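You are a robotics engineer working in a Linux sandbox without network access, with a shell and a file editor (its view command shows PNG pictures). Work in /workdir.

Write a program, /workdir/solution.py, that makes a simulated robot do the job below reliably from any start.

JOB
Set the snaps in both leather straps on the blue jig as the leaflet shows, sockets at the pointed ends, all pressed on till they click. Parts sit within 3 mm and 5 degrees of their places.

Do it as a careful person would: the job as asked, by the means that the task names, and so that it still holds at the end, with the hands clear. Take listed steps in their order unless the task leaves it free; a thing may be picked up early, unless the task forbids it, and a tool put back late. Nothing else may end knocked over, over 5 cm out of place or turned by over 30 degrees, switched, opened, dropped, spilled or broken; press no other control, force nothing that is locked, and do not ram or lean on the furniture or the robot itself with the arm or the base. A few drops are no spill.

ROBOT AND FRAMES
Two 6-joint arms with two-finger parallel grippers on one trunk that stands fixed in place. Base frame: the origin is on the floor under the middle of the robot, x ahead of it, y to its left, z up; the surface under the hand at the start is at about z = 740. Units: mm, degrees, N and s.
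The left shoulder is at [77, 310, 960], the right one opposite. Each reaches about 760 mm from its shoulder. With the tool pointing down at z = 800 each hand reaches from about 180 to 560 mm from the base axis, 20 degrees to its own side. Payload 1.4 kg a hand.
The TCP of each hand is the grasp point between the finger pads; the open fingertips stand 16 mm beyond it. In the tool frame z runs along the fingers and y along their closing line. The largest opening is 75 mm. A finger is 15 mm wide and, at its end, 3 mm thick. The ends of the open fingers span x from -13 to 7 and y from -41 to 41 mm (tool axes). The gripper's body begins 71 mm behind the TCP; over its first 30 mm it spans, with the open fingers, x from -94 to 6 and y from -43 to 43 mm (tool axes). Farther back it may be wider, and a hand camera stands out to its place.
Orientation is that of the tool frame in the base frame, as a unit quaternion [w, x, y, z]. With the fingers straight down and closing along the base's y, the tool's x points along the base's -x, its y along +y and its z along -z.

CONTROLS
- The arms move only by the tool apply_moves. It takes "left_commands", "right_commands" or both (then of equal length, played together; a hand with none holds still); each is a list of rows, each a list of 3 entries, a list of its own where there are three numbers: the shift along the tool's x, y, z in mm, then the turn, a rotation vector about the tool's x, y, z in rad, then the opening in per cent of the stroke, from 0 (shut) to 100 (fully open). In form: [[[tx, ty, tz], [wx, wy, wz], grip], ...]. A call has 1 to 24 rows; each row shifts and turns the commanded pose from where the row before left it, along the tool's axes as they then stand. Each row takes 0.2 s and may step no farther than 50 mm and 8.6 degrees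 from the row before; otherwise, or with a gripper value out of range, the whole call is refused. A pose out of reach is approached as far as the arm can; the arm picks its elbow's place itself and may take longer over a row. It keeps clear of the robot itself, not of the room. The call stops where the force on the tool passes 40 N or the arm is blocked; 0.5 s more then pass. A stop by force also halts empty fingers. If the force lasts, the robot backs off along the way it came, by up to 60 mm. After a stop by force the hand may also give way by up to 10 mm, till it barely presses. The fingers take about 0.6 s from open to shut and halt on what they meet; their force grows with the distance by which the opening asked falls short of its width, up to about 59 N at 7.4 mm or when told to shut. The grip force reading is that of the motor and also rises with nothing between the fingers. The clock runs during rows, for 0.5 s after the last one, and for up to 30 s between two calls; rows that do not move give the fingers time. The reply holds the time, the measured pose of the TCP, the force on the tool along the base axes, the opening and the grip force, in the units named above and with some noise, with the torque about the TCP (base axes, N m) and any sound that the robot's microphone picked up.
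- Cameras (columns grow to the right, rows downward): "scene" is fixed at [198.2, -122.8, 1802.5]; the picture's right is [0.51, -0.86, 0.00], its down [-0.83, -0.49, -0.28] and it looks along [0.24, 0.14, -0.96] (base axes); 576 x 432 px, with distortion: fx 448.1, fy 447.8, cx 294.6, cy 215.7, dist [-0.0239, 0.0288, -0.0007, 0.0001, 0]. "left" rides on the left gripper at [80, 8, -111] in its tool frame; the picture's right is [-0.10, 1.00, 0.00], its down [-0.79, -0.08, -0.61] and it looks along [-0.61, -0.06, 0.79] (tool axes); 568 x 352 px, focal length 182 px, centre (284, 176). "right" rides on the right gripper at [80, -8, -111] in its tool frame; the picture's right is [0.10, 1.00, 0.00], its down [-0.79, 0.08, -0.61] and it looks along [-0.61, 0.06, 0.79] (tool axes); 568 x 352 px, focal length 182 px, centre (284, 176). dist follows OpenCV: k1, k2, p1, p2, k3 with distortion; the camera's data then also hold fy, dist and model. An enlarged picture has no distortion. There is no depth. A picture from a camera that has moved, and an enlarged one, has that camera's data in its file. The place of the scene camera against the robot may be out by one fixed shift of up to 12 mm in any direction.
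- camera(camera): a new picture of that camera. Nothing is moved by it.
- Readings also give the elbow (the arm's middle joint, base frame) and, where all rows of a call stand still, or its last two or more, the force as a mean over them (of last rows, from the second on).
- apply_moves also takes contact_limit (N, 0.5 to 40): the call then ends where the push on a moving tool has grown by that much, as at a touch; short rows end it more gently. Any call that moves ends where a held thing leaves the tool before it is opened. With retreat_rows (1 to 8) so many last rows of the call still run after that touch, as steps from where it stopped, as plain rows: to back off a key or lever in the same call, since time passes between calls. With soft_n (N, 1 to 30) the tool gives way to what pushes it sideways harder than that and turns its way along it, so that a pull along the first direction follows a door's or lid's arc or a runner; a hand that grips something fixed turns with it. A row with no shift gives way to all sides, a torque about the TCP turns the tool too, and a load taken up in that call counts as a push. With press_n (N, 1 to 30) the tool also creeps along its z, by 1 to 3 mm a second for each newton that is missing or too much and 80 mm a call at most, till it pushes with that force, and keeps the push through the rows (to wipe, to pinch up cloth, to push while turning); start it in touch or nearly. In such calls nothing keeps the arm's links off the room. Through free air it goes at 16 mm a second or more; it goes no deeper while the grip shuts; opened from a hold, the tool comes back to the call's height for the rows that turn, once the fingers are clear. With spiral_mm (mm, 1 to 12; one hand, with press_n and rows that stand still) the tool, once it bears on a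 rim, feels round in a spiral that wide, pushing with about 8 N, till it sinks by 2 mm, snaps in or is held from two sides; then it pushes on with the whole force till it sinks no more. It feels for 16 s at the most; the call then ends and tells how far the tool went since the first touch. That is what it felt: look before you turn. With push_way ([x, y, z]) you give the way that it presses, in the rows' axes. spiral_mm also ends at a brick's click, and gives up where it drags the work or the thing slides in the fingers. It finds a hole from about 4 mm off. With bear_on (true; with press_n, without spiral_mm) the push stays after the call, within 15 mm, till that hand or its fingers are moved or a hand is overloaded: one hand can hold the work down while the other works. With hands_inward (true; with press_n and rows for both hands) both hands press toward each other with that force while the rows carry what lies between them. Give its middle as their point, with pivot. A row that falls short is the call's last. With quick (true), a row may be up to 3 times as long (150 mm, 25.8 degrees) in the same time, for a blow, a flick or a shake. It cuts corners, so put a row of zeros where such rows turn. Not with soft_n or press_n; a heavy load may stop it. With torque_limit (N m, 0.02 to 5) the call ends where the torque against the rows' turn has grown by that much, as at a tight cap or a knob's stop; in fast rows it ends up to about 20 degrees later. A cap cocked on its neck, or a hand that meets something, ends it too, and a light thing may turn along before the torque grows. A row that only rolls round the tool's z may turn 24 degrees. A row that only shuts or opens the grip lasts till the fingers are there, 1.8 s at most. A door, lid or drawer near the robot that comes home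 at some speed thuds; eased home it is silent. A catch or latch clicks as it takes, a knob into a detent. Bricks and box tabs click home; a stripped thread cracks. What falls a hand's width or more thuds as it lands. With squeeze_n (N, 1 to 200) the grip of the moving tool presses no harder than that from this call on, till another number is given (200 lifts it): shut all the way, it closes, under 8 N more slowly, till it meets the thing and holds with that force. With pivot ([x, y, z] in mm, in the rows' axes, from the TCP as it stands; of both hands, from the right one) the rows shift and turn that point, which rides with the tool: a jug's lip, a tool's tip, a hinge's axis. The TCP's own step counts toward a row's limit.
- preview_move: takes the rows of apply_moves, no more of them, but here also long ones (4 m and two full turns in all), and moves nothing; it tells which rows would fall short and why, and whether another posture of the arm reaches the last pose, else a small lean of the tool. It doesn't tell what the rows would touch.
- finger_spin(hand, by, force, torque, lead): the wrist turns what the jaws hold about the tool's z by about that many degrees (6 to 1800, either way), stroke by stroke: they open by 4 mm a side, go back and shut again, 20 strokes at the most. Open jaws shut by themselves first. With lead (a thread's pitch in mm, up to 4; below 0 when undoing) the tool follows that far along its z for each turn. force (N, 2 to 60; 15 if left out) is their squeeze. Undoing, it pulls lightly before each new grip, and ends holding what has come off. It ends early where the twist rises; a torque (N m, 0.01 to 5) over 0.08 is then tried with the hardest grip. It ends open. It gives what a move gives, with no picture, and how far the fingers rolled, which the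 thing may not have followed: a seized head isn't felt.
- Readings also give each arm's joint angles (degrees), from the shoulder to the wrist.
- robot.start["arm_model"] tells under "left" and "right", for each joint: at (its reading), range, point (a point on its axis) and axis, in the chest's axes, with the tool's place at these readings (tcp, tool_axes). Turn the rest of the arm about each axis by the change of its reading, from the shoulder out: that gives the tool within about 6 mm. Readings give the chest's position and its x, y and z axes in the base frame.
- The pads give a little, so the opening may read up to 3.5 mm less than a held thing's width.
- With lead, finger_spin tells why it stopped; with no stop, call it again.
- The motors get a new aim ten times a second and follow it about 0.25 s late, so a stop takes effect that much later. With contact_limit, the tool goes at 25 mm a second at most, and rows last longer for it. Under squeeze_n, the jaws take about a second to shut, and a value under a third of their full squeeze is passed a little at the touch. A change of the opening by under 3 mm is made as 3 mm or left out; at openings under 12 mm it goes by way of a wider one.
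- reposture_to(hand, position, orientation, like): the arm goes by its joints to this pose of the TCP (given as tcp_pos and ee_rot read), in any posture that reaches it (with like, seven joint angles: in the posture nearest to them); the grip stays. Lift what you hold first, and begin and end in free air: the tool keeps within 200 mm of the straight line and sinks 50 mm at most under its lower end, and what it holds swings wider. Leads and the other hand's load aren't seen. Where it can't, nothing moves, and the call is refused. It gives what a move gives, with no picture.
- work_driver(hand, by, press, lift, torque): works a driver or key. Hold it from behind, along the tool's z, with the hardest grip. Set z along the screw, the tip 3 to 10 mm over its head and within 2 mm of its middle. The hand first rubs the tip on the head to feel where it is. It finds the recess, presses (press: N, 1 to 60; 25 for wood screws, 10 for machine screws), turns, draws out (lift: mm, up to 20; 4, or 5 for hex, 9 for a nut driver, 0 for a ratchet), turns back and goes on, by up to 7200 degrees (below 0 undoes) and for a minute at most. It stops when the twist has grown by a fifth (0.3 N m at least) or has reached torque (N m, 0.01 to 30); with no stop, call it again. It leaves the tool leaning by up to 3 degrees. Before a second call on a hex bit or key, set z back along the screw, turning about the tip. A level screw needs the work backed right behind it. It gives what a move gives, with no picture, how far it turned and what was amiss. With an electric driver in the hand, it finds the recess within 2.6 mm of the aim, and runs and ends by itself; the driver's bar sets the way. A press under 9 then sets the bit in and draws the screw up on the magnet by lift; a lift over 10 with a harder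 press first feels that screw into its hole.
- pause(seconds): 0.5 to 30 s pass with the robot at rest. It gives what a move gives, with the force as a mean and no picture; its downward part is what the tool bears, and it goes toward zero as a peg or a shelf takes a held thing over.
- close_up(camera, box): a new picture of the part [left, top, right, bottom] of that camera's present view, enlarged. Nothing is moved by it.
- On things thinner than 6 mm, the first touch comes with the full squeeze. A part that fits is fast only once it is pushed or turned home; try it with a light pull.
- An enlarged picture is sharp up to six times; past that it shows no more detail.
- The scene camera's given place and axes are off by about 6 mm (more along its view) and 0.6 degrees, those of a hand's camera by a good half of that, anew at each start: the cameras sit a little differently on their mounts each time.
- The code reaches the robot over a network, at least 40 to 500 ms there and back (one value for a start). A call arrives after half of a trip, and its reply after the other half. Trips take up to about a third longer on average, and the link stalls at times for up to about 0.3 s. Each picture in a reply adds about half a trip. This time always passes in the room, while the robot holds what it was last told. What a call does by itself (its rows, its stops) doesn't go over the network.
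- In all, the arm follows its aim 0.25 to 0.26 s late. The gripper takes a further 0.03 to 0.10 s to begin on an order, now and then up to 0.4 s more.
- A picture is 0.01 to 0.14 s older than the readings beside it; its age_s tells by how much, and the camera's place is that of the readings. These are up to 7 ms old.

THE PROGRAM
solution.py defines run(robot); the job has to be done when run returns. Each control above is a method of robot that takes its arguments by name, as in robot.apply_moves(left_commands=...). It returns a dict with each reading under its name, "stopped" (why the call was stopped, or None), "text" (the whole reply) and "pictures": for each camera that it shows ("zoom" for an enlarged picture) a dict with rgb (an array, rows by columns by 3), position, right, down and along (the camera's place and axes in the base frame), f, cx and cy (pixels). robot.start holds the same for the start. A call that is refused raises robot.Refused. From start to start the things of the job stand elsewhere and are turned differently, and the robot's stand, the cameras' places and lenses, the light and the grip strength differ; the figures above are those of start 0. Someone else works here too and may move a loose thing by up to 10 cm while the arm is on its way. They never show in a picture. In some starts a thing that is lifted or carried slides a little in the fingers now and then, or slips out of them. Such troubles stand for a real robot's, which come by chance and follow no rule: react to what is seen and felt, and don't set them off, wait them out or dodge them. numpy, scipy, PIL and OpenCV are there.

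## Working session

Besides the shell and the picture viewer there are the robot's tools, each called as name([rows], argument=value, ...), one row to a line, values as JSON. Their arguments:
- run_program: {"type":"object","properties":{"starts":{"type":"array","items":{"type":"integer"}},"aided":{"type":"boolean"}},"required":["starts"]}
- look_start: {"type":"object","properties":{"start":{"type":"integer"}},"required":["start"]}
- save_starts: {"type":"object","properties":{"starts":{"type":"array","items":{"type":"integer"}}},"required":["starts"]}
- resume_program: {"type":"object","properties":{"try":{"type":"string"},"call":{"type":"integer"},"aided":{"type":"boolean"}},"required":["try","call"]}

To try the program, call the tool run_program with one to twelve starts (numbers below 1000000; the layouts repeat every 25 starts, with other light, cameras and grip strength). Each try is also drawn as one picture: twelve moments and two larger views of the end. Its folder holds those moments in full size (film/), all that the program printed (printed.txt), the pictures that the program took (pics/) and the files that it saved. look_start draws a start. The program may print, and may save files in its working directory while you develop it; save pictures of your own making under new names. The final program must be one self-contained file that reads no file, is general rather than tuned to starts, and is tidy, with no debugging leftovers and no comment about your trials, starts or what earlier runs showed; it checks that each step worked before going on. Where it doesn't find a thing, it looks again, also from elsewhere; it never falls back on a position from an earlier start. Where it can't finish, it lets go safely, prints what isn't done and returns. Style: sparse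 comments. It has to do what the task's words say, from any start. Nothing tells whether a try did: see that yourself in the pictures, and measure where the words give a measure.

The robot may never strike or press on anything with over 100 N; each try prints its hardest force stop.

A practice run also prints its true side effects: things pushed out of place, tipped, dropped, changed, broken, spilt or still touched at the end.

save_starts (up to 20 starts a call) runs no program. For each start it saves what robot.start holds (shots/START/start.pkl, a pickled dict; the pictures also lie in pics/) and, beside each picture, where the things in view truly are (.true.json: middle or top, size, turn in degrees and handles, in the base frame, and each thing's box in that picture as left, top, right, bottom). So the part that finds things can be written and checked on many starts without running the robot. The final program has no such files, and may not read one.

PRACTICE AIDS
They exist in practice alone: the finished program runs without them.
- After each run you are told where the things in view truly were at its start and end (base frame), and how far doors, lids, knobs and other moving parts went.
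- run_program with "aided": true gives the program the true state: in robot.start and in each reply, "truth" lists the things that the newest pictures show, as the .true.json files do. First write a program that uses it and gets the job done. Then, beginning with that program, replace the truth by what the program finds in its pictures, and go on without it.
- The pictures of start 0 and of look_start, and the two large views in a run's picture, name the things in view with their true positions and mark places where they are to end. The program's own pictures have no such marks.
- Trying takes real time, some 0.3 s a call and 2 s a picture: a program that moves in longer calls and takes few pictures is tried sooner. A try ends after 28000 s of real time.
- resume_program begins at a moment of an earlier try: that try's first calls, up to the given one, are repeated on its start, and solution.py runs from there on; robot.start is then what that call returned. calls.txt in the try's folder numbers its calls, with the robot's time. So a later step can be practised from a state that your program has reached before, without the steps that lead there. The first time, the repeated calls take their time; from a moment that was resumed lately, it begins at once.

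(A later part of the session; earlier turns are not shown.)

```bash
cd /workdir && cat src/e_arm.py src/f_scene.py
```

```text
# ---------------------------------------------------------------- one arm

def camera_pose(shot):
    return Pose(shot['position'], Rotation.from_matrix(np.c_[shot['right'], shot['down'], shot['along']]).as_matrix())


class Arm:
    """Keeps three poses apart: aim (commanded), read (from the motors) and pose (where the tool truly is)."""
    STIFFNESS = vec(80, 80, 80, 10, 10, 10) * 1000
    FRICTION = vec(.3, 1., .55, .45, .45, .4)
    SCATTER = vec(.09, .18, .24, .18, .13, .12)
    STROKE = 75.

    def __init__(self, robot, hand, belief):
        self.robot, self.hand, self.belief = robot, hand, belief
        self.side = 1 if hand == 'left' else -1
        self.linkage = Linkage(robot.start['arm_model'][hand], vec(*robot.start['chest position']))
        self.clicks = 0
        self.note(robot.start)
        self.aim, self.grip, self.load = self.read, self.STROKE, None
        shot = robot.start['pictures'][hand]
        self.mount = self.read_mount = self.read.inv * camera_pose(shot)
        self.friction = self.FRICTION
        self.view = vec(*shot['rgb'].shape[1::-1]), vec(shot['cx'], shot['cy']), shot['f']
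        belief.add_arm(self)

    def note(self, reply):
        w, x, y, z = reply[self.hand + '_ee_rot']
        self.read = Pose(reply[self.hand + '_tcp_pos'], Rotation.from_quat([x, y, z, w]).as_matrix())
        self.opening, self.angles = reply[self.hand + '_gripper_width'], self.linkage.angles(reply[self.hand + '_joint angles'])
        self.listen(reply)

    def listen(self, reply):
        self.clicks += bool(re.search('heard:.*(snap|click)', reply['text']))

    @property
    def pose(self):
        return self.belief.true_tool(self, self.read)

    @property
    def joints(self):
        return self.linkage.joints(self.read)

    @property
    def corners(self):
        return [self.pose(body) for body in gripper(self.opening)]

    def joints_for(self, pose):
        return self.linkage.joints(self.belief.reading_for(self, pose))

    def room(self, pose):
        return self.linkage.room(self.belief.reading_for(self, pose))

    def outward(self, X):
        return bearing(X - self.linkage.base)

    def distance(self, X):
        return norm((X - self.linkage.base)[:2])

    def drawn_in(self, aim, margin=1.):
        """The pose, brought toward the shoulder as far as it takes to reach it."""
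        for _ in range(200):
            if self.linkage.solve(aim)[1] > margin:
                break
            aim = aim + unit(vec(*(self.linkage.base - aim.p)[:2], 0))
        return aim

    def send(self, aims, **options):
        """Runs through these commanded poses; False if the arm stopped on the way."""
        rows, at = [], self.aim
        for aim in aims:
            way = at.twist_to(aim)
            count = int(max(norm(way[:3]) / 49, np.degrees(norm(way[3:])) / 8.5)) + 1
            for _ in range(count):
                rows.append([*(way.reshape(2, 3) / count @ at.R).tolist(), self.grip / self.STROKE * 100])
                at = at.nudged(way / count)
        for i in range(0, len(rows), 24):
            reply = self.robot.apply_moves(**{self.hand + '_commands': rows[i:i + 24]}, **options)
            self.note(reply)
            stopped = reply['stopped'] or 'out of reach' in reply['text']
            if stopped:
                break
        self.aim = self.read if stopped else at
        if self.load and not self.clicks and (self.opening < 1.2 or 'left the tool' in str(stopped)):
            lost, self.load = self.load, None
            lost.lose()
            raise Setback(f'the {lost.name} has slipped out')
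        return not stopped

    def hold(self, thing, pose):
        self.belief.forget(thing)
        thing.put(pose, self)
        self.load, self.clicks = thing, 0

    def set_grip(self, opening, **options):
        self.grip = float(np.clip(opening, 0, self.STROKE))
        self.send([self.aim], **options)

    def route(self, start, goal):
        a, b = self.linkage.joints(start), self.linkage.joints(goal)
        count = int(max(abs(b - a).max() / 6, norm(goal.p - start.p) / 35)) + 1
        poses = [self.linkage.pose(a + (b - a) * k / count) for k in range(1, count)]
        floor = min(start.p[2], goal.p[2])
        return [self.drawn_in(p + max(floor - p.p[2], 0) * UP) for p in poses] + [goal]

    def travel(self, goal):
        """Goes through free air, by its joints."""
        goal = self.drawn_in(self.belief.reading_for(self, goal))
        for _ in range(3):
            if self.send(self.route(self.aim, goal)):
                return
        raise Trouble(f'the {self.hand} arm does not get through')

    def nudge(self, turn, free=True, pace=.7):
        """Turns the joints: the command leads each past its friction, then falls back so that it rests."""
        start, turn = self.angles, turn * (abs(turn) > .04)
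        lead, count = np.sign(turn) * self.friction, min(int(abs(turn[:3]).max() / pace) + 2, 12)
        steps = [start + lead * min(k / 2, 1) + turn * min(k / count, 1) for k in range(1, count + 3)]
        steps += [start + turn + lead * share for share in (.5, 0, 0)]
        if self.send([self.drawn_in(self.linkage.pose(q), -1.5) for q in steps]) and free:
            miss = np.clip(self.angles - self.linkage.joints(self.aim), -2 * self.SCATTER, 2 * self.SCATTER)
            self.aim = self.linkage.pose(self.angles - miss / 2)
            self.friction = np.clip(self.friction - .15 * miss * np.sign(turn), .5 * self.FRICTION, 1.6 * self.FRICTION)

    def shift(self, way, **options):
        self.nudge(self.linkage.joints(self.drawn_in(self.read + way)) - self.joints, **options)

    def rise(self, height):
        """Goes up until the TCP is this high."""
        if height > self.pose.p[2] + 4:
            self.shift((height - self.pose.p[2]) * UP, pace=1.5)

    def leverage(self, q, point):
        """Twist of a point in the tool's frame for a degree of each joint."""
        return np.radians(carried(self.linkage.pose(q).R @ point) @ self.linkage.jacobian(q))

    @property
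    def tip(self):
        return self.load.local.p if self.load else vec(0, 0, 16)

    def settle(self, goal, mm, deg=2.5, slack=0., ease=1., tries=20):
        """Works the soft joints onto a pose, moving no more of them than needed; slack is allowed along the shoulder's arc.

        Tells how many nudges it took.
        """
        target, axes = self.joints_for(goal), (goal * self.load.local).R if self.load else np.eye(3)
        effect = block_diag(axes.T, axes.T) @ self.leverage(target, self.tip)
        arc = effect[:, 1] / effect[2, 1]
        effect = np.linalg.solve(np.linalg.cholesky(spread(mm, deg) + slack ** 2 * np.outer(arc, arc)), effect)
        noise = (norm(effect, axis=0) * self.SCATTER) ** 2
        for done in range(tries):
            miss = effect @ (target - self.joints)
            if norm(miss) < (1 + done / 15 if done else ease):
                return done
            plans = []
            for chosen in product((0, 1), repeat=6):
                turn = np.linalg.pinv(effect * chosen) @ miss
                left = norm(miss - effect @ turn)
                plans.append(((left > .75, left ** 2 + .15 * noise @ chosen), turn))
            self.nudge(min(plans, key=lambda plan: plan[0])[1])
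        return tries

    def over(self, goal, height):
        """The pose from which the shoulder alone lets the tool down onto the goal."""
        q = self.joints_for(goal)
        back = q + np.eye(6)[1] * height / self.leverage(q, self.tip)[2, 1]
        return self.belief.true_tool(self, self.linkage.pose(back))

    def dip(self, depth):
        """Sinks by the shoulder alone, which adds no scatter to the side; it bears lightly on what it meets."""
        self.nudge(-np.eye(6)[1] * depth / self.leverage(self.joints, self.tip)[2, 1], free=False, pace=.4)

    def push(self, rest, way, forces):
        """Winds up the joints from these angles so that the tip pushes one way with one force after another."""
        wind = np.degrees(np.degrees(self.leverage(rest, self.tip)[:3]).T @ way / self.STIFFNESS)
        self.send([self.linkage.pose(rest + wind * force) for force in forces])

    def relax(self):
        for _ in range(2):
            self.send([self.aim.nudged(self.aim.twist_to(self.read) / 2), self.read])

    def picture(self, zoom=1., at=None):
        if zoom == 1:
            reply = self.robot.camera(camera=self.hand)
        else:
            (size, centre, f), d = self.view, (self.pose * self.mount).inv(at)
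            middle = np.clip(centre + f * d[:2] / max(d[2], 5), size / zoom / 2, size - size / zoom / 2)
            box = np.r_[middle - size / zoom / 2, middle + size / zoom / 2]
            reply = self.robot.close_up(camera=self.hand, box=box.round(1).tolist())
        self.listen(reply)
        shot = reply['pictures'][self.hand if zoom == 1 else 'zoom']
        self.read = camera_pose(shot) * self.read_mount.inv
        self.angles = self.joints
        return Picture(shot, self.pose * self.mount, self.corners)

    def calibrate(self):
        """Finds where the camera sits against the fingers, from their tips at two openings over bare table."""
        marks = []
        for opening in (self.STROKE, 35):
            self.set_grip(opening)
            picture = self.picture(4., self.pose([5, 0, 14]))
            picture.pose = self.mount
            for side in (-1, 1):
                tip = vec(5.3, side * (self.opening / 2 + 1.73), 15.5)
                marks.append((picture, tip, dark_tip(picture, tip)))

        def misfit(twist):
            for picture, _, _ in marks:
                picture.pose = self.mount.nudged(twist)
            gaps = [(picture.pixel(tip) - uv) / .3 for picture, tip, uv in marks]
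            return np.r_[np.ravel(gaps), twist / [3, 3, 3, .006, .006, .006]]

        fit = least_squares(misfit, np.zeros(6), x_scale=[1, 1, 1, .005, .005, .005])
        if abs(fit.fun).max() < 4:
            self.mount = self.mount.nudged(fit.x)
            return True
        return False


# ---------------------------------------------------------------- what is where

class Scene:
    def __init__(self, robot):
        self.belief = Belief()
        self.arms = [Arm(robot, hand, self.belief) for hand in ('left', 'right')]
        self.jig, self.rack, self.boards, self.parts, self.straps = None, None, [], [], {}

    @property
    def landmarks(self):
        return list(self.belief.origin)

    @property
    def loose(self):
        return [*self.parts, *self.straps.values()]

    def at_rest(self, but=None):
        return [thing for thing in dict.fromkeys(self.landmarks + self.loose) if thing is not but and thing.base not in self.arms and not thing.astray]

    def obstacles(self, but=None):
        boxes = [(thing.pose, *block) for thing in self.at_rest(but) for block in thing.shape.blocks]
        return Obstacles(boxes + [(self.rack, *block) for block in RACK if self.rack])

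    def floor(self, X):
        """The point under X on the table or on a flat thing."""
        levels = [thing.pose.p[2] for thing in self.at_rest() if isinstance(thing.shape, Slab)
                  and cv2.pointPolygonTest(thing.shape.outline.astype(np.float32), thing.pose.inv(X)[:2].tolist(), False) > 0]
        return vec(X[0], X[1], max([TABLE, *levels]))

    def screens(self, thing, pose=None):
        """Bodies that may hide some of a thing's edges."""
        pose = pose or thing.pose
        return [(pose * other.local)(other.shape.corners) if other.base is thing else other.corners
                for other in self.loose if other is not thing and other.pose.p[2] > pose.p[2] - 1]

    def edges(self, thing):
        if thing.shape is not JIG:
            return thing.shape.edges
        caps = [part.local.p for part in self.parts if part.base is thing]
        pockets = [vec(x, y, 0) for x in HOLES for y in ROWS.values()]
        return np.vstack([JIG.edges, *(moved(FILLED_POCKET if any(norm(cap - at) < 9 for cap in caps) else POCKET, Pose(at)) for at in pockets)])

    def fit(self, arm, picture, thing, start=None):
        doubt = self.belief.doubt(arm, thing)
        return fit_edges(picture, self.edges(thing), thing.pose, doubt, self.screens(thing, start), start, 2 if start else 0)

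    def search(self, arm, picture, thing, radius, count):
        """Fits of a flat thing wherever its colours show within radius of its expected place."""
        shape, expected = thing.shape, thing.pose
        reverse = flat((shape.outline[:, 0].min() + shape.outline[:, 0].max(), 0, 0), 180)
        for guess in islice(sweep(picture, shape, expected.p[2], expected.p, radius), count):
            doubt = self.belief.doubt(arm, Thing(shape, guess)) + Belief.RESTING + Belief.ADRIFT
            fits = [fit_edges(picture, self.edges(thing), start, doubt, self.screens(thing, start), slack=8)
                    for start in (guess, guess * reverse) if shape is not BOARD or abs(wrap(start.yaw - expected.yaw)) <= 90]
            yield max(fits, key=lambda fit: fit.share)

    def adopt(self, arm, picture, thing, fit):
        self.belief.learn(arm, thing, fit.pose, fit.doubt)
        picture.pose = arm.pose * arm.mount

    def register(self, arm, picture, thing, care):
        """Fits a landmark: 'seek' also looks for it elsewhere, 'track' trusts that it is in place, 'aside' takes a clear fit only."""
        fit = self.fit(arm, picture, thing)
        if care == 'seek' and fit.share < .7:
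            for found in self.search(arm, picture, thing, 130, 2):
                if found.share > max(fit.share + .1, .55):
                    way = thing.pose.twist_to(found.pose)
                    if way @ np.linalg.solve(self.belief.doubt(arm, thing), way) > 60:
                        self.belief.unsettle(thing)
                    fit = self.fit(arm, picture, thing, found.pose)
                    break
        if fit.share < (.7 if care == 'aside' else .45) and not (care == 'track' and fit.bulk > .65):
            return False
        self.adopt(arm, picture, thing, fit)
        return True

    def look(self, arm, needed=None, care='track'):
        """A wide picture, by which the arm finds its true pose against the landmarks in view; None if the needed one is not there."""
        picture = arm.picture()
        self.belief.age(arm)
        picture.pose = arm.pose * arm.mount
        if needed and not self.register(arm, picture, needed, care):
            return None
        for rank, thing in enumerate(sorted(self.landmarks, key=lambda thing: norm(thing.pose.p - arm.pose.p))):
            if thing is not needed and thing.shape.height > 5 and (rank == 0 or norm((thing.pose.p - arm.pose.p)[:2]) < 220):
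                self.register(arm, picture, thing, 'seek' if rank == 0 and not needed else 'aside')
        return picture

    def discover(self, arm, picture, shape, around, radius, least=.7):
        """Landmarks of this shape that the picture shows and that are not yet known."""
        for found in self.search(arm, picture, Thing(shape, Pose(around)), radius, 3):
            if found.share > least and all(norm(found.pose.p - known.pose.p) > 105 for known in self.landmarks if known.shape is shape):
                thing = Thing(shape, flat((*found.pose.p[:2], around[2]), found.pose.yaw))
                self.belief.add_landmark(thing)
                self.adopt(arm, picture, thing, self.fit(arm, picture, thing, found.pose))
                yield thing

    def close_up(self, arm, X):
        return arm.picture(np.clip(norm(X - (arm.pose * arm.mount).p) / 36, 1.5, 6), X + 4 * UP)

    def match(self, picture, part, poses, reach, hidden=()):
        """For each of these poses of a part: how well the picture shows it so within reach, and where at that level."""
        level = poses[0].p[2]
        free = picture.without([*hidden, *(other.corners for other in self.loose if other is not part and other.pose.p[2] > level + 5 and not other.astray)])
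        matches = [match_shape(picture, part.shape.edges(pose.inv(picture.pose.p)), pose, reach, free) for pose in poses]
        return [(score, Pose(picture.on_level(uv, pose.p[2]), pose.R)) for (uv, score), pose in zip(matches, poses)]

    def update(self, picture, part, reach=4.):
        """Brings a part's place up to date, on its base or in the fingers."""
        (score, pose), = self.match(picture, part, [part.pose], reach)
        if score < .15:
            if part.base not in self.arms:
                part.lose()
            raise Setback(f'the {part.name} is not where it was')
        part.put(pose, part.base)

    def measure(self, picture, part, depth, tilt=0.):
        """Also finds a part's distance, which its size tells, and its tilt, given how doubtful they are. Tells how well it fits."""
        held = part.base in self.arms
        if held:
            turns = range(-50, 51, 10)
            poses = [part.pose.turned(part.base.pose.R[:, 1], deg, part.pose(.6 * part.shape.height * UP)) for deg in turns]
            best = np.argmax([score * (.9 if deg else 1) for deg, (score, _) in zip(turns, self.match(picture, part, poses, 6))])
            part.put(poses[best], part.base)
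            tilt += 4 * bool(turns[best])
        before = part.pose
        self.update(picture, part, 9)
        sight = unit(part.pose.p - picture.pose.p)
        slide = norm(np.cross(before.p - part.pose.p, sight))
        edges = part.shape.edges(part.pose.inv(picture.pose.p))
        edges[:, :3] *= GLARE
        if slide > 1.2 and held or depth > 2:
            depths = np.arange(-12, 12.1, 1.5)
            start = before.p + np.cross(sight, np.cross(part.pose.p - before.p, sight))
            scores = np.array([match_shape(picture, edges, Pose(start + d * sight, before.R), 1)[1] for d in depths])
            weights = np.maximum(scores - .8 * scores.max(), 0) + 1e-9
            part.put(Pose(start + sight * (weights @ depths) / weights.sum(), before.R), part.base)
        slide, across = slide * held, picture.pose.R[:, 0]
        turning = np.outer(across, across) if held else np.eye(3) - np.outer(before.R[:, 2], before.R[:, 2])
        doubt = spread(.3, .2) + block_diag(np.outer(sight, sight) * (depth + slide) ** 2, turning * np.radians(tilt + slide) ** 2)
        fit = fit_edges(picture, edges, part.pose, doubt, slack=.6)
        if fit.bulk > .55:
            part.put(fit.pose, part.base)
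        return fit.bulk

    def recognise(self, arm, part, around):
        """Looks for a lost part within some 55 mm of a point, however it may lie."""
        shape, picture = part.shape, arm.picture(2., around)
        known = [other.corners for other in self.parts if other is not part and (shape is CAP or other.shape is not CAP)]
        glimpses = []
        for x, y in product(range(-48, 49, 24), repeat=2):
            ground = self.floor(around + (x, y, 0))
            glimpses += self.match(picture, part, [shape.resting(R, ground) for R in tumbles((0, 30, 90, 128, 180), 45)], 13, known)
        for _ in range(3):
            score, pose = max(glimpses, key=lambda glimpse: glimpse[0])
            print(' glimpse', score, pose.p, tipped(pose.R))
            if score < .14:
                break
            glimpses = [glimpse for glimpse in glimpses if norm(glimpse[1].p - pose.p) > 18]
            ground = self.floor(pose(shape.middle))
            picture = self.close_up(arm, ground)
            poses = [shape.resting(R, ground) for R in tumbles((0, 15, 30, 50, 70, 90, 110, 128, 150, 165, 180), 15)]
            score, pose = max(self.match(picture, part, poses, 12, known), key=lambda match: match[0])
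            print(' closer', score, pose.p, tipped(pose.R))
            if score > .2:
                part.put(pose)
                if min(self.measure(picture, part, 3, 7) for _ in range(2)) > .55:
                    print(' RECOGNISED', part.pose(shape.height / 2 * UP), tipped(part.pose.R))
                    return True
                part.lose()
        return False

    def fit_held(self, arm, picture):
        """Brings a strap's place in the fingers up to date."""
        strap, pivot = arm.load, arm.pose([0, 0, 14])
        along, across, up = strap.pose.R.T
        carry = carried(strap.pose.p - pivot) @ block_diag(strap.pose.R, strap.pose.R)
        fit = fit_edges(picture, strap.shape.edges, strap.pose, carry @ spread((1.5, .6, .6), (1, 1.2, .6)) @ carry.T)
        if fit.share < .6:
            doubt = carry @ spread((5, 1, 2), (3, 4, 2)) @ carry.T
            starts = [strap.pose.turned(up, yaw, pivot).turned(across, pitch, pivot) + slide * along
                      for yaw, pitch, slide in product((-4, -2, 0, 2, 4), (-8, 0, 8), (-7, 0, 7))]
            best = max((fit_edges(picture, strap.shape.edges, start, doubt, slack=3) for start in starts), key=lambda fit: fit.share + fit.bulk)
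            fit = best if best.share + best.bulk > fit.share + fit.bulk + .15 else fit
        if fit.share > .3:
            strap.put(fit.pose, arm)
        return fit.share > .3

    def stock(self, arm, board):
        """How yellow a board's parts are, and which of them stands where on it."""
        picture = arm.picture(2., board.pose.p + PEDESTAL * UP)
        layouts = []
        for way in (1, -1):
            places = [(shape, board.pose * Pose((way * x, way * y, PEDESTAL)))
                      for x, top in zip(STANDS, (SOCKET, STUD) * 2) for shape, y in ((CAP, -26), (top, 26))]
            score = sum(match_shape(picture, shape.edges(place.inv(picture.pose.p)), place, 1.5)[1] for shape, place in places)
            layouts.append((score, places))
        places = max(layouts, key=lambda layout: layout[0])[1]
        on_parts = picture.free > picture.without([place(shape.corners) for shape, place in places])
        level = np.log(picture.rgb[on_parts] + 8)
        return np.median(level[:, 1] - level[:, 2]), [Thing(shape, place, board) for shape, place in places]
```

```bash
cd /workdir && cat src/g_job.py src/h_parts.py
```

```text
# ---------------------------------------------------------------- getting about

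CARRY = TABLE + 75
# Places to look from: back from a thing, above it, and the hand's turn.
VANTAGES = (20, 130, 0), (30, 210, 0), (0, 170, 55), (0, 170, -55), (110, 240, 0)


class Worker:
    def __init__(self, robot):
        self.scene = Scene(robot)
        self.arms, self.active = self.scene.arms, None

    def park(self, arm):
        arm.rise(CARRY + 20)
        arm.travel(Pose((250, 380 * arm.side, 880), attitude(20 * arm.side, 0)))

    def take_up(self, arm):
        """Lets this arm work, with the other one out of its way."""
        if self.active not in (None, arm):
            self.park(self.active)
        self.active = arm

    def nearest(self, X):
        return min(self.arms, key=lambda arm: arm.distance(X))

    def fly(self, arm, goal):
        self.take_up(arm)
        arm.rise(CARRY)
        arm.travel(goal + max(CARRY - goal.p[2], 0) * UP)

    def overlook(self, arm, X, back=60., height=130., turn=0.):
        """Brings the hand to where its camera sees a point clear of the fingers."""
        toward = arm.outward(X)
        lean = 5 if turn else np.clip((arm.distance(X) - 440) / 6, 10, 35)
        self.fly(arm, Pose(X - heading(toward) * back + height * UP, attitude(toward + turn, lean)))

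    def locate(self, arm, thing):
        """Looks for a landmark from one place after another."""
        for vantage in VANTAGES:
            self.overlook(arm, thing.pose.p, *vantage)
            picture = self.scene.look(arm, thing, 'seek')
            if picture:
                return picture
        raise Trouble(f'the {thing.name} is not found')

    def hover(self, arm, thing, goal):
        """Brings the hand to a pose that depends on a landmark, and makes sure that this is still where it was."""
        care = 'seek'
        for _ in range(4):
            self.fly(arm, goal())
            picture = self.scene.look(arm, thing, care)
            if picture and norm((goal().p - arm.pose.p)[:2]) < 30:
                return picture
            if not picture:
                self.locate(arm, thing)
            if arm.room(goal()) < -25:
                break
            care = 'track'
        raise Setback(f'the {arm.hand} hand does not get to its place')

    def check(self, arm, thing):
        picture = self.scene.look(arm, thing)
        if not picture:
            raise Setback(f'the {thing.name} is not where it was')
        if arm.load and isinstance(arm.load.shape, Slab):
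            self.scene.fit_held(arm, picture)
        return picture

    def close_in(self, arm, thing, goal, mm, closer=None, **options):
        """Settles on a pose that depends on a landmark, and on what a closer look adds, till a new look agrees."""
        arm.settle(goal(), np.maximum(mm, 1.8) if closer else mm, **options)
        for looks in range(7):
            picture = self.check(arm, thing)
            if closer:
                closer()
            if not arm.settle(goal(), mm, ease=1.3 + .3 * looks, **options):
                return picture
        raise Setback(f'the {arm.hand} hand does not come to rest')

    def survey(self):
        scene = self.scene
        for arm in self.arms:
            self.park(arm)
        for arm in self.arms:
            for x, y, z, lean in ((250, 340, 900, -10), (250, 340, 845, 0), (230, 260, 870, 8), (260, 200, 830, -8), (240, 300, 930, -14)):
                arm.travel(Pose((x, y * arm.side, z), attitude(10 * arm.side, lean)))
                if arm.calibrate():
                    break
            else:
                raise Trouble(f'the {arm.hand} fingertips are not seen')
        for x, y, toward, lean in ((330, 230, -12, 28), (330, 350, 15, 25), (380, 90, -25, 22)):
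            for arm in self.arms:
                self.take_up(arm)
                arm.grip = 20
                arm.travel(Pose((x, y * arm.side, 990), attitude(toward * arm.side, lean)))
                picture = scene.look(arm)
                scene.jig = scene.jig or next(scene.discover(arm, picture, JIG, vec(480, 0, TABLE + JIG.height), 400), None)
                scene.boards += scene.discover(arm, picture, BOARD, vec(480, 0, TABLE + BOARD.height), 520)
            if scene.jig and len(scene.boards) >= 2:
                break
        else:
            raise Trouble('the jig and the two boards with the parts are not all found')
        stocks = []
        for board in sorted(scene.boards, key=lambda board: board.pose.p[1]):
            arm = self.nearest(board.pose.p)
            self.locate(arm, board)
            stocks.append(scene.stock(arm, board))
        for metal, (_, parts) in zip(('nickel', 'brass'), sorted(stocks, key=lambda stock: stock[0])):
            scene.parts += [Thing(part.shape, part.pose, part.base, metal) for part in parts]
        self.find_straps()

    def find_straps(self):
        scene, level = self.scene, TABLE + RAILS + LEATHER
        for y in (0, -110, 110, -220, 220):
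            around = vec(660, y, level)
            arm = self.nearest(around)
            self.overlook(arm, around, 90, 170)
            picture = scene.look(arm)
            for metal, shape in STRAPS.items():
                if metal not in scene.straps and (metal == 'brass' or 'brass' in scene.straps):
                    near = (around, 220) if metal == 'brass' else (scene.straps['brass'].pose([0, 64, 0]), 30)
                    for strap in islice(scene.discover(arm, picture, shape, *near, least=.45), 1):
                        scene.straps[metal] = strap
            if len(scene.straps) == 2:
                scene.rack = scene.straps['brass'].pose
                return
        raise Trouble('the straps are not found')


# ---------------------------------------------------------------- caps, sockets and studs

# Opening before and after the grip, height of the fingertips over the part's foot, squeeze, height of the way in over its seat.
Grip = namedtuple('Grip', 'wide shut height squeeze mouth')
POST_HEIGHT = 6.6
GRIPS = {CAP: Grip(24, 3.3, 6.2, 30, POCKET_DEPTH), SOCKET: Grip(33, 17, 2.2, 200, POST_HEIGHT), STUD: Grip(26, 9.5, 3.6, 200, POST_HEIGHT)}
ACROSS = Grip(31, 18, 1, 30, 0)
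LEANS = range(-44, 49, 4)
FINGERTIPS = vec([-6, 0, 16], [7, 0, 16])
# The camera judges distance least well, so after a miss the aim is varied along its view.
STRAYS = 0, 0, .9, -.9, 1.7, -1.7


def grip_pose(arm, shape, foot, lean):
    toward = arm.outward(foot)
    R = attitude(toward, lean)
    corner = foot + GRIPS[shape].height * UP - heading(toward) * np.clip(6.5 - lean / 7, 1.5, 5)
    return Pose(corner - R @ [6.5, 0, 16], R)


def cross_grip(part, toward, lean, lift):
    """The hand across the widest place of a part that lies anyhow, with the fingertips at least lift above what it lies on."""
    R = attitude(toward, lean)
    tool = Pose(part.pose(part.shape.middle) - R @ [.5 + lean / 10, 0, 12], R)
    return tool + max(part.corners[:, 2].min() + lift - tool(FINGERTIPS)[:, 2].min(), 0) * UP


def place_pose(arm, foot):
    held = arm.load.local
    R = about(2, arm.outward(foot) - bearing(held.R[1]) + 90) @ held.R.T
    return Pose(foot - R @ held.p, R)


def lean_for(arm, shape, *feet):
    """The least lean that leaves the arm room at all these places, most at the last; infinite if it does not reach them."""
    for lean in range(10, 39, 2):
        tools = [grip_pose(arm, shape, foot + 12 * UP, lean) for foot in feet]
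        want = min(5 + 3.2 * (38 - lean), 50)
        if min(map(arm.room, tools)) > min(want, 15) and arm.linkage.solve(tools[-1])[1] > want:
            return lean
    return np.inf


class Setter(Worker):
    def find_part(self, part):
        last = part.pose.p
        tiles = sorted((last + (x, y, 0) for x, y in product(range(-190, 191, 95), repeat=2)), key=lambda X: norm(X - last))
        for X, vantage in [*product(tiles[:1], VANTAGES[:1] + VANTAGES[2:4]), *product(tiles[1:], VANTAGES[:1])]:
            if 170 < X[0] < 780:
                arm, ground = self.nearest(X), self.scene.floor(X)
                arm.grip = ACROSS.wide
                self.overlook(arm, ground, *vantage)
                self.scene.look(arm)
                if self.scene.recognise(arm, part, ground):
                    return
        raise Trouble(f'the {part.name} is lost')

    def fetch(self, part, seat):
        """Picks a part up, if possible with a hand that also reaches its seat; one that has fallen over or lies cramped is set down anew."""
        shape, grip, obstacles = part.shape, GRIPS[part.shape], self.scene.obstacles(part)
        foot = lambda: part.pose(grip.height * UP) - grip.height * UP
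        for feet in ((foot(), self.scene.jig.pose(seat)), (foot(),)) if tipped(part.pose.R) < 14 else ():
            lean, _, arm = min((lean_for(arm, shape, *feet), arm.distance(feet[-1]), arm) for arm in self.arms)
            tool = lambda: grip_pose(arm, shape, foot(), lean)
            if lean < np.inf and (part.base or obstacles.clearance(tool()(skin(grip.wide))) > 0):
                return self.pick(arm, part, grip, tool)
        plans, points, axis = [], skin(ACROSS.wide), part.pose.R[:, 2]
        for toward, lean, lift in product(bearing(axis) + np.arange(0, 360, 15), LEANS[1:-2], (1, 3)):
            tool = cross_grip(part, toward, lean, lift)
            skew = abs(tool.R[:, 1] @ axis)
            for arm in self.arms if skew < .4 else ():
                room = min(arm.room(tool), arm.room(tool + 45 * UP))
                if room > 3:
                    tilt = min(tipped(attitude(0, last) @ tool.R.T @ part.pose.R) for last in LEANS)
                    merit = min(room, 20) / 8 + min(obstacles.clearance(tool(points)), 3) - max(tilt, 20) / 6 - abs(lean - 10) / 40 - 12 * skew - lift / 2
                    plans.append((merit, (arm, toward, lean, lift)))
        if not plans:
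            raise Trouble(f'the {part.name} is out of reach')
        arm, *way = ranked(plans)[0]
        print('across', arm.hand, way, tipped(part.pose.R))
        self.pick(arm, part, ACROSS, lambda: cross_grip(part, *way))
        self.put_down(arm, seat)

    def pick(self, arm, part, grip, tool):
        scene, base = self.scene, part.base
        print('pick', part.name, arm.hand, tipped(-tool().R))
        arm.grip = grip.wide
        self.hover(arm, base, lambda: tool() + 40 * UP)
        scene.update(scene.close_up(arm, part.pose.p), part, 5 if base else 9)
        arm.settle(tool() + 14 * UP, 2.5)
        self.check(arm, base)
        if scene.measure(scene.close_up(arm, part.pose.p), part, *((1, 0) if base else (2.5, 3))) < .45:
            part.lose()
            raise Setback(f'the {part.name} does not stand as it did')
        self.close_in(arm, base, tool, (1.4, 1.4, 1))
        print(' at', arm.pose.p - tool().p)
        arm.set_grip(0, squeeze_n=grip.squeeze)
        print(' shut', arm.opening)
        if abs(arm.opening - grip.shut) > 2:
            arm.set_grip(grip.wide)
            part.lose()
            raise Setback(f'the {part.name} does not sit in the fingers')
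        scene.look(arm, base)
        arm.hold(part, part.pose)
        scene.update(scene.close_up(arm, part.pose.p), part, 6)
        print(' held', part.local.p)
        arm.shift(14 * UP, pace=.4)

    def release(self, arm, pose, base):
        part, arm.load = arm.load, None
        part.put(pose, base)
        arm.set_grip(max(arm.opening, GRIPS[part.shape].shut) + 11)
        arm.shift(20 * UP)

    def landing(self, arm, seat):
        """The hand's pose in which its part, as upright as can be, touches a free place of the table in reach of the hand for its seat."""
        part, jig, obstacles, points = arm.load, self.scene.jig, self.scene.obstacles(), skin(arm.opening + 11)
        setter, spots = self.nearest(jig.pose(seat)), []
        for spot in vec(*product(range(250, 561, 20), range(-300, 301, 25), [TABLE])):
            free = obstacles.clearance([spot + 5 * UP])
            if free > 20 and lean_for(setter, part.shape, spot, jig.pose(seat)) < np.inf:
                spots.append((min(free, 45) - norm(spot - jig.pose.p) / 8 - max(setter.distance(spot) - 400, 0) / 6, spot))
        for lean in sorted(LEANS, key=lambda lean: tipped(attitude(0, lean) @ part.local.R)):
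            for turn, spot in product((0, 45, -45, 90, -90), ranked(spots)):
                tool = part.shape.resting(attitude(arm.outward(spot) + turn, lean) @ part.local.R, spot) * part.local.inv
                lift = max(TABLE - tool(points)[:, 2].min(), 0)
                if lift < 4 and min(arm.room(tool), arm.room(tool + 50 * UP)) > 10 and obstacles.clearance(tool(points)) > 12:
                    print('landing', spot, turn, lean, lift, tipped(tool.R @ part.local.R))
                    return tool + lift * UP
        raise Trouble(f'there is no place to set the {part.name} down')

    def put_down(self, arm, seat):
        part, goal = arm.load, self.landing(arm, seat)
        self.hover(arm, None, lambda: goal + 45 * UP)
        self.close_in(arm, None, lambda: arm.over(goal, 7), 3, deg=1.5)
        arm.dip(12)
        print(' on table', arm.pose.p - goal.p)
        self.release(arm, part.pose, None)
        part.lose()

    def can_set(self, arm, seat):
        """Whether the part is held so that this hand can set it."""
        foot = self.scene.jig.pose(seat)
        tool = place_pose(arm, foot)
        lean = np.degrees(np.arctan2(tool.R[:, 2] @ heading(arm.outward(foot)), -tool.R[2, 2]))
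        height = tool(FINGERTIPS)[:, 2].min() - foot[2]
        return 0 < lean < 43 and arm.room(tool) > 2 and height > max(GRIPS[arm.load.shape].height - 2.8, 0)

    def land(self, arm, seat, stray, height):
        """Lets the part down through the mouth of its pocket or post, aiming for this height over the seat; gives the seat as seen."""
        scene, jig, part = self.scene, self.scene.jig, arm.load
        post = Thing(POST, jig.pose * Pose(seat), jig)
        lead = stray * heading(arm.outward(post.pose.p)) + (GRIPS[part.shape].mouth - .6) * UP

        def closer():
            picture = scene.close_up(arm, part.pose.p - 6 * UP)
            scene.measure(picture, part, .3, 1.5)
            if not self.can_set(arm, seat):
                raise Setback(f'the {part.name} has turned in the fingers')
            if part.shape is not CAP:
                (score, pose), = scene.match(picture, post, [jig.pose * Pose(seat)], 4)
                print(' post', score, jig.pose.inv(pose.p) - seat)
                if score > .2:
                    post.put(pose, jig)

        self.close_in(arm, jig, lambda: arm.over(place_pose(arm, post.pose.p + lead), 9), .5, closer, slack=1.5)
        print(' over', jig.pose.inv(part.pose.p) - post.local.p)
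        arm.dip(part.pose.p[2] - post.pose.p[2] - height)
        print(' down', jig.pose.inv(part.pose.p) - post.local.p)
        return post.local.p

    def offset(self, arm, seat):
        """Where the part is seen to be from its seat."""
        scene, part = self.scene, arm.load
        self.check(arm, scene.jig)
        scene.measure(scene.close_up(arm, part.pose.p), part, 0, 2)
        off = scene.jig.pose.inv(part.pose.p) - seat
        print(' SEEN', part.name, arm.hand, about(2, -arm.outward(arm.pose.p)) @ scene.jig.pose.R @ off, 'lean %.0f' % tipped(-arm.pose.R))
        return off

    def in_pocket(self, cap, seat):
        jig = self.scene.jig
        off = jig.pose.inv(cap.pose.p) - seat
        print(' lies', off, tipped(cap.pose.R))
        if norm(off[:2]) > 2 or off[2] > 1.5 or tipped(cap.pose.R) > 5:
            return False
        cap.put(jig.pose * Pose(seat), jig)
        return True

    def seat_cap(self, arm, seat):
        scene, cap = self.scene, arm.load
        for stray in STRAYS:
            off = self.offset(arm, self.land(arm, seat, stray, -5))
            if off[2] < 2 and norm(off[:2]) < 3 or off[2] < 3.1 and norm(off[:2]) < 1.1:
                break
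            arm.shift((12 - off[2]) * UP)
        else:
            raise Setback(f'the {cap.name} misses its pocket')
        self.release(arm, scene.jig.pose * Pose(seat), scene.jig)
        cap.astray = True
        self.check(arm, scene.jig)
        scene.measure(scene.close_up(arm, cap.pose.p), cap, .5, 3)
        if not self.in_pocket(cap, seat):
            cap.lose()
            raise Setback(f'the {cap.name} does not lie in its pocket')

    def press(self, arm, seat):
        """Pushes harder and harder till the part clicks; stops early if it does not go down its post."""
        top, foot = arm.load, self.scene.jig.pose(seat)
        rest, outward = arm.joints_for(arm.pose + (foot - top.pose.p)), heading(arm.outward(foot))
        for force, most in ((3, np.inf), (7, 5.2), (11, 3.)):
            arm.push(rest, -UP, (force - 2, force, force))
            print('  press', force, arm.clicks, top.pose.p - foot)
            if top.pose.p[2] - foot[2] > most:
                return
        # The post now holds the part, and a push along the fingers spares the wrist.
        way = outward * np.clip(arm.pose.R[:, 2] @ outward - .17, 0, .27) - UP
        for force in (18, 24, 29, 33):
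            if not arm.clicks:
                arm.push(rest, way, 8 + (force - 8) * vec(.3, .6, .85, 1, 1, 1, 1, .6, .3, 0))
                print('  press', force, arm.clicks, top.pose.p - foot)

    def seat_top(self, arm, seat):
        jig, top = self.scene.jig, arm.load
        for stray in STRAYS:
            post = self.land(arm, seat, stray, 1.5)
            arm.clicks = 0
            self.press(arm, post)
            arm.relax()
            if arm.clicks:
                return self.release(arm, jig.pose * Pose(post), jig)
            arm.shift((15 - self.offset(arm, post)[2]) * UP, pace=.4)
        raise Setback(f'the {top.name} has not clicked')

    def set_part(self, part, seat):
        jig, reason, failures = self.scene.jig, f'the {part.name} does not get to stand upright', 0
        for _ in range(16):
            try:
                if part.astray:
                    self.find_part(part)
                    if part.shape is CAP and self.in_pocket(part, seat):
                        return
                if part.base is jig:
                    return
                if part.base not in self.arms:
                    failures = 0
                    self.fetch(part, seat)
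                elif failures > 1 or not self.can_set(part.base, seat):
                    self.put_down(part.base, seat)
                else:
                    arm = part.base
                    self.hover(arm, jig, lambda: place_pose(arm, jig.pose(seat) + 40 * UP))
                    (self.seat_cap if part.shape is CAP else self.seat_top)(arm, seat)
            except Setback as setback:
                print('SETBACK', setback)
                reason, failures = setback, failures + 1
        raise Trouble(reason)
```

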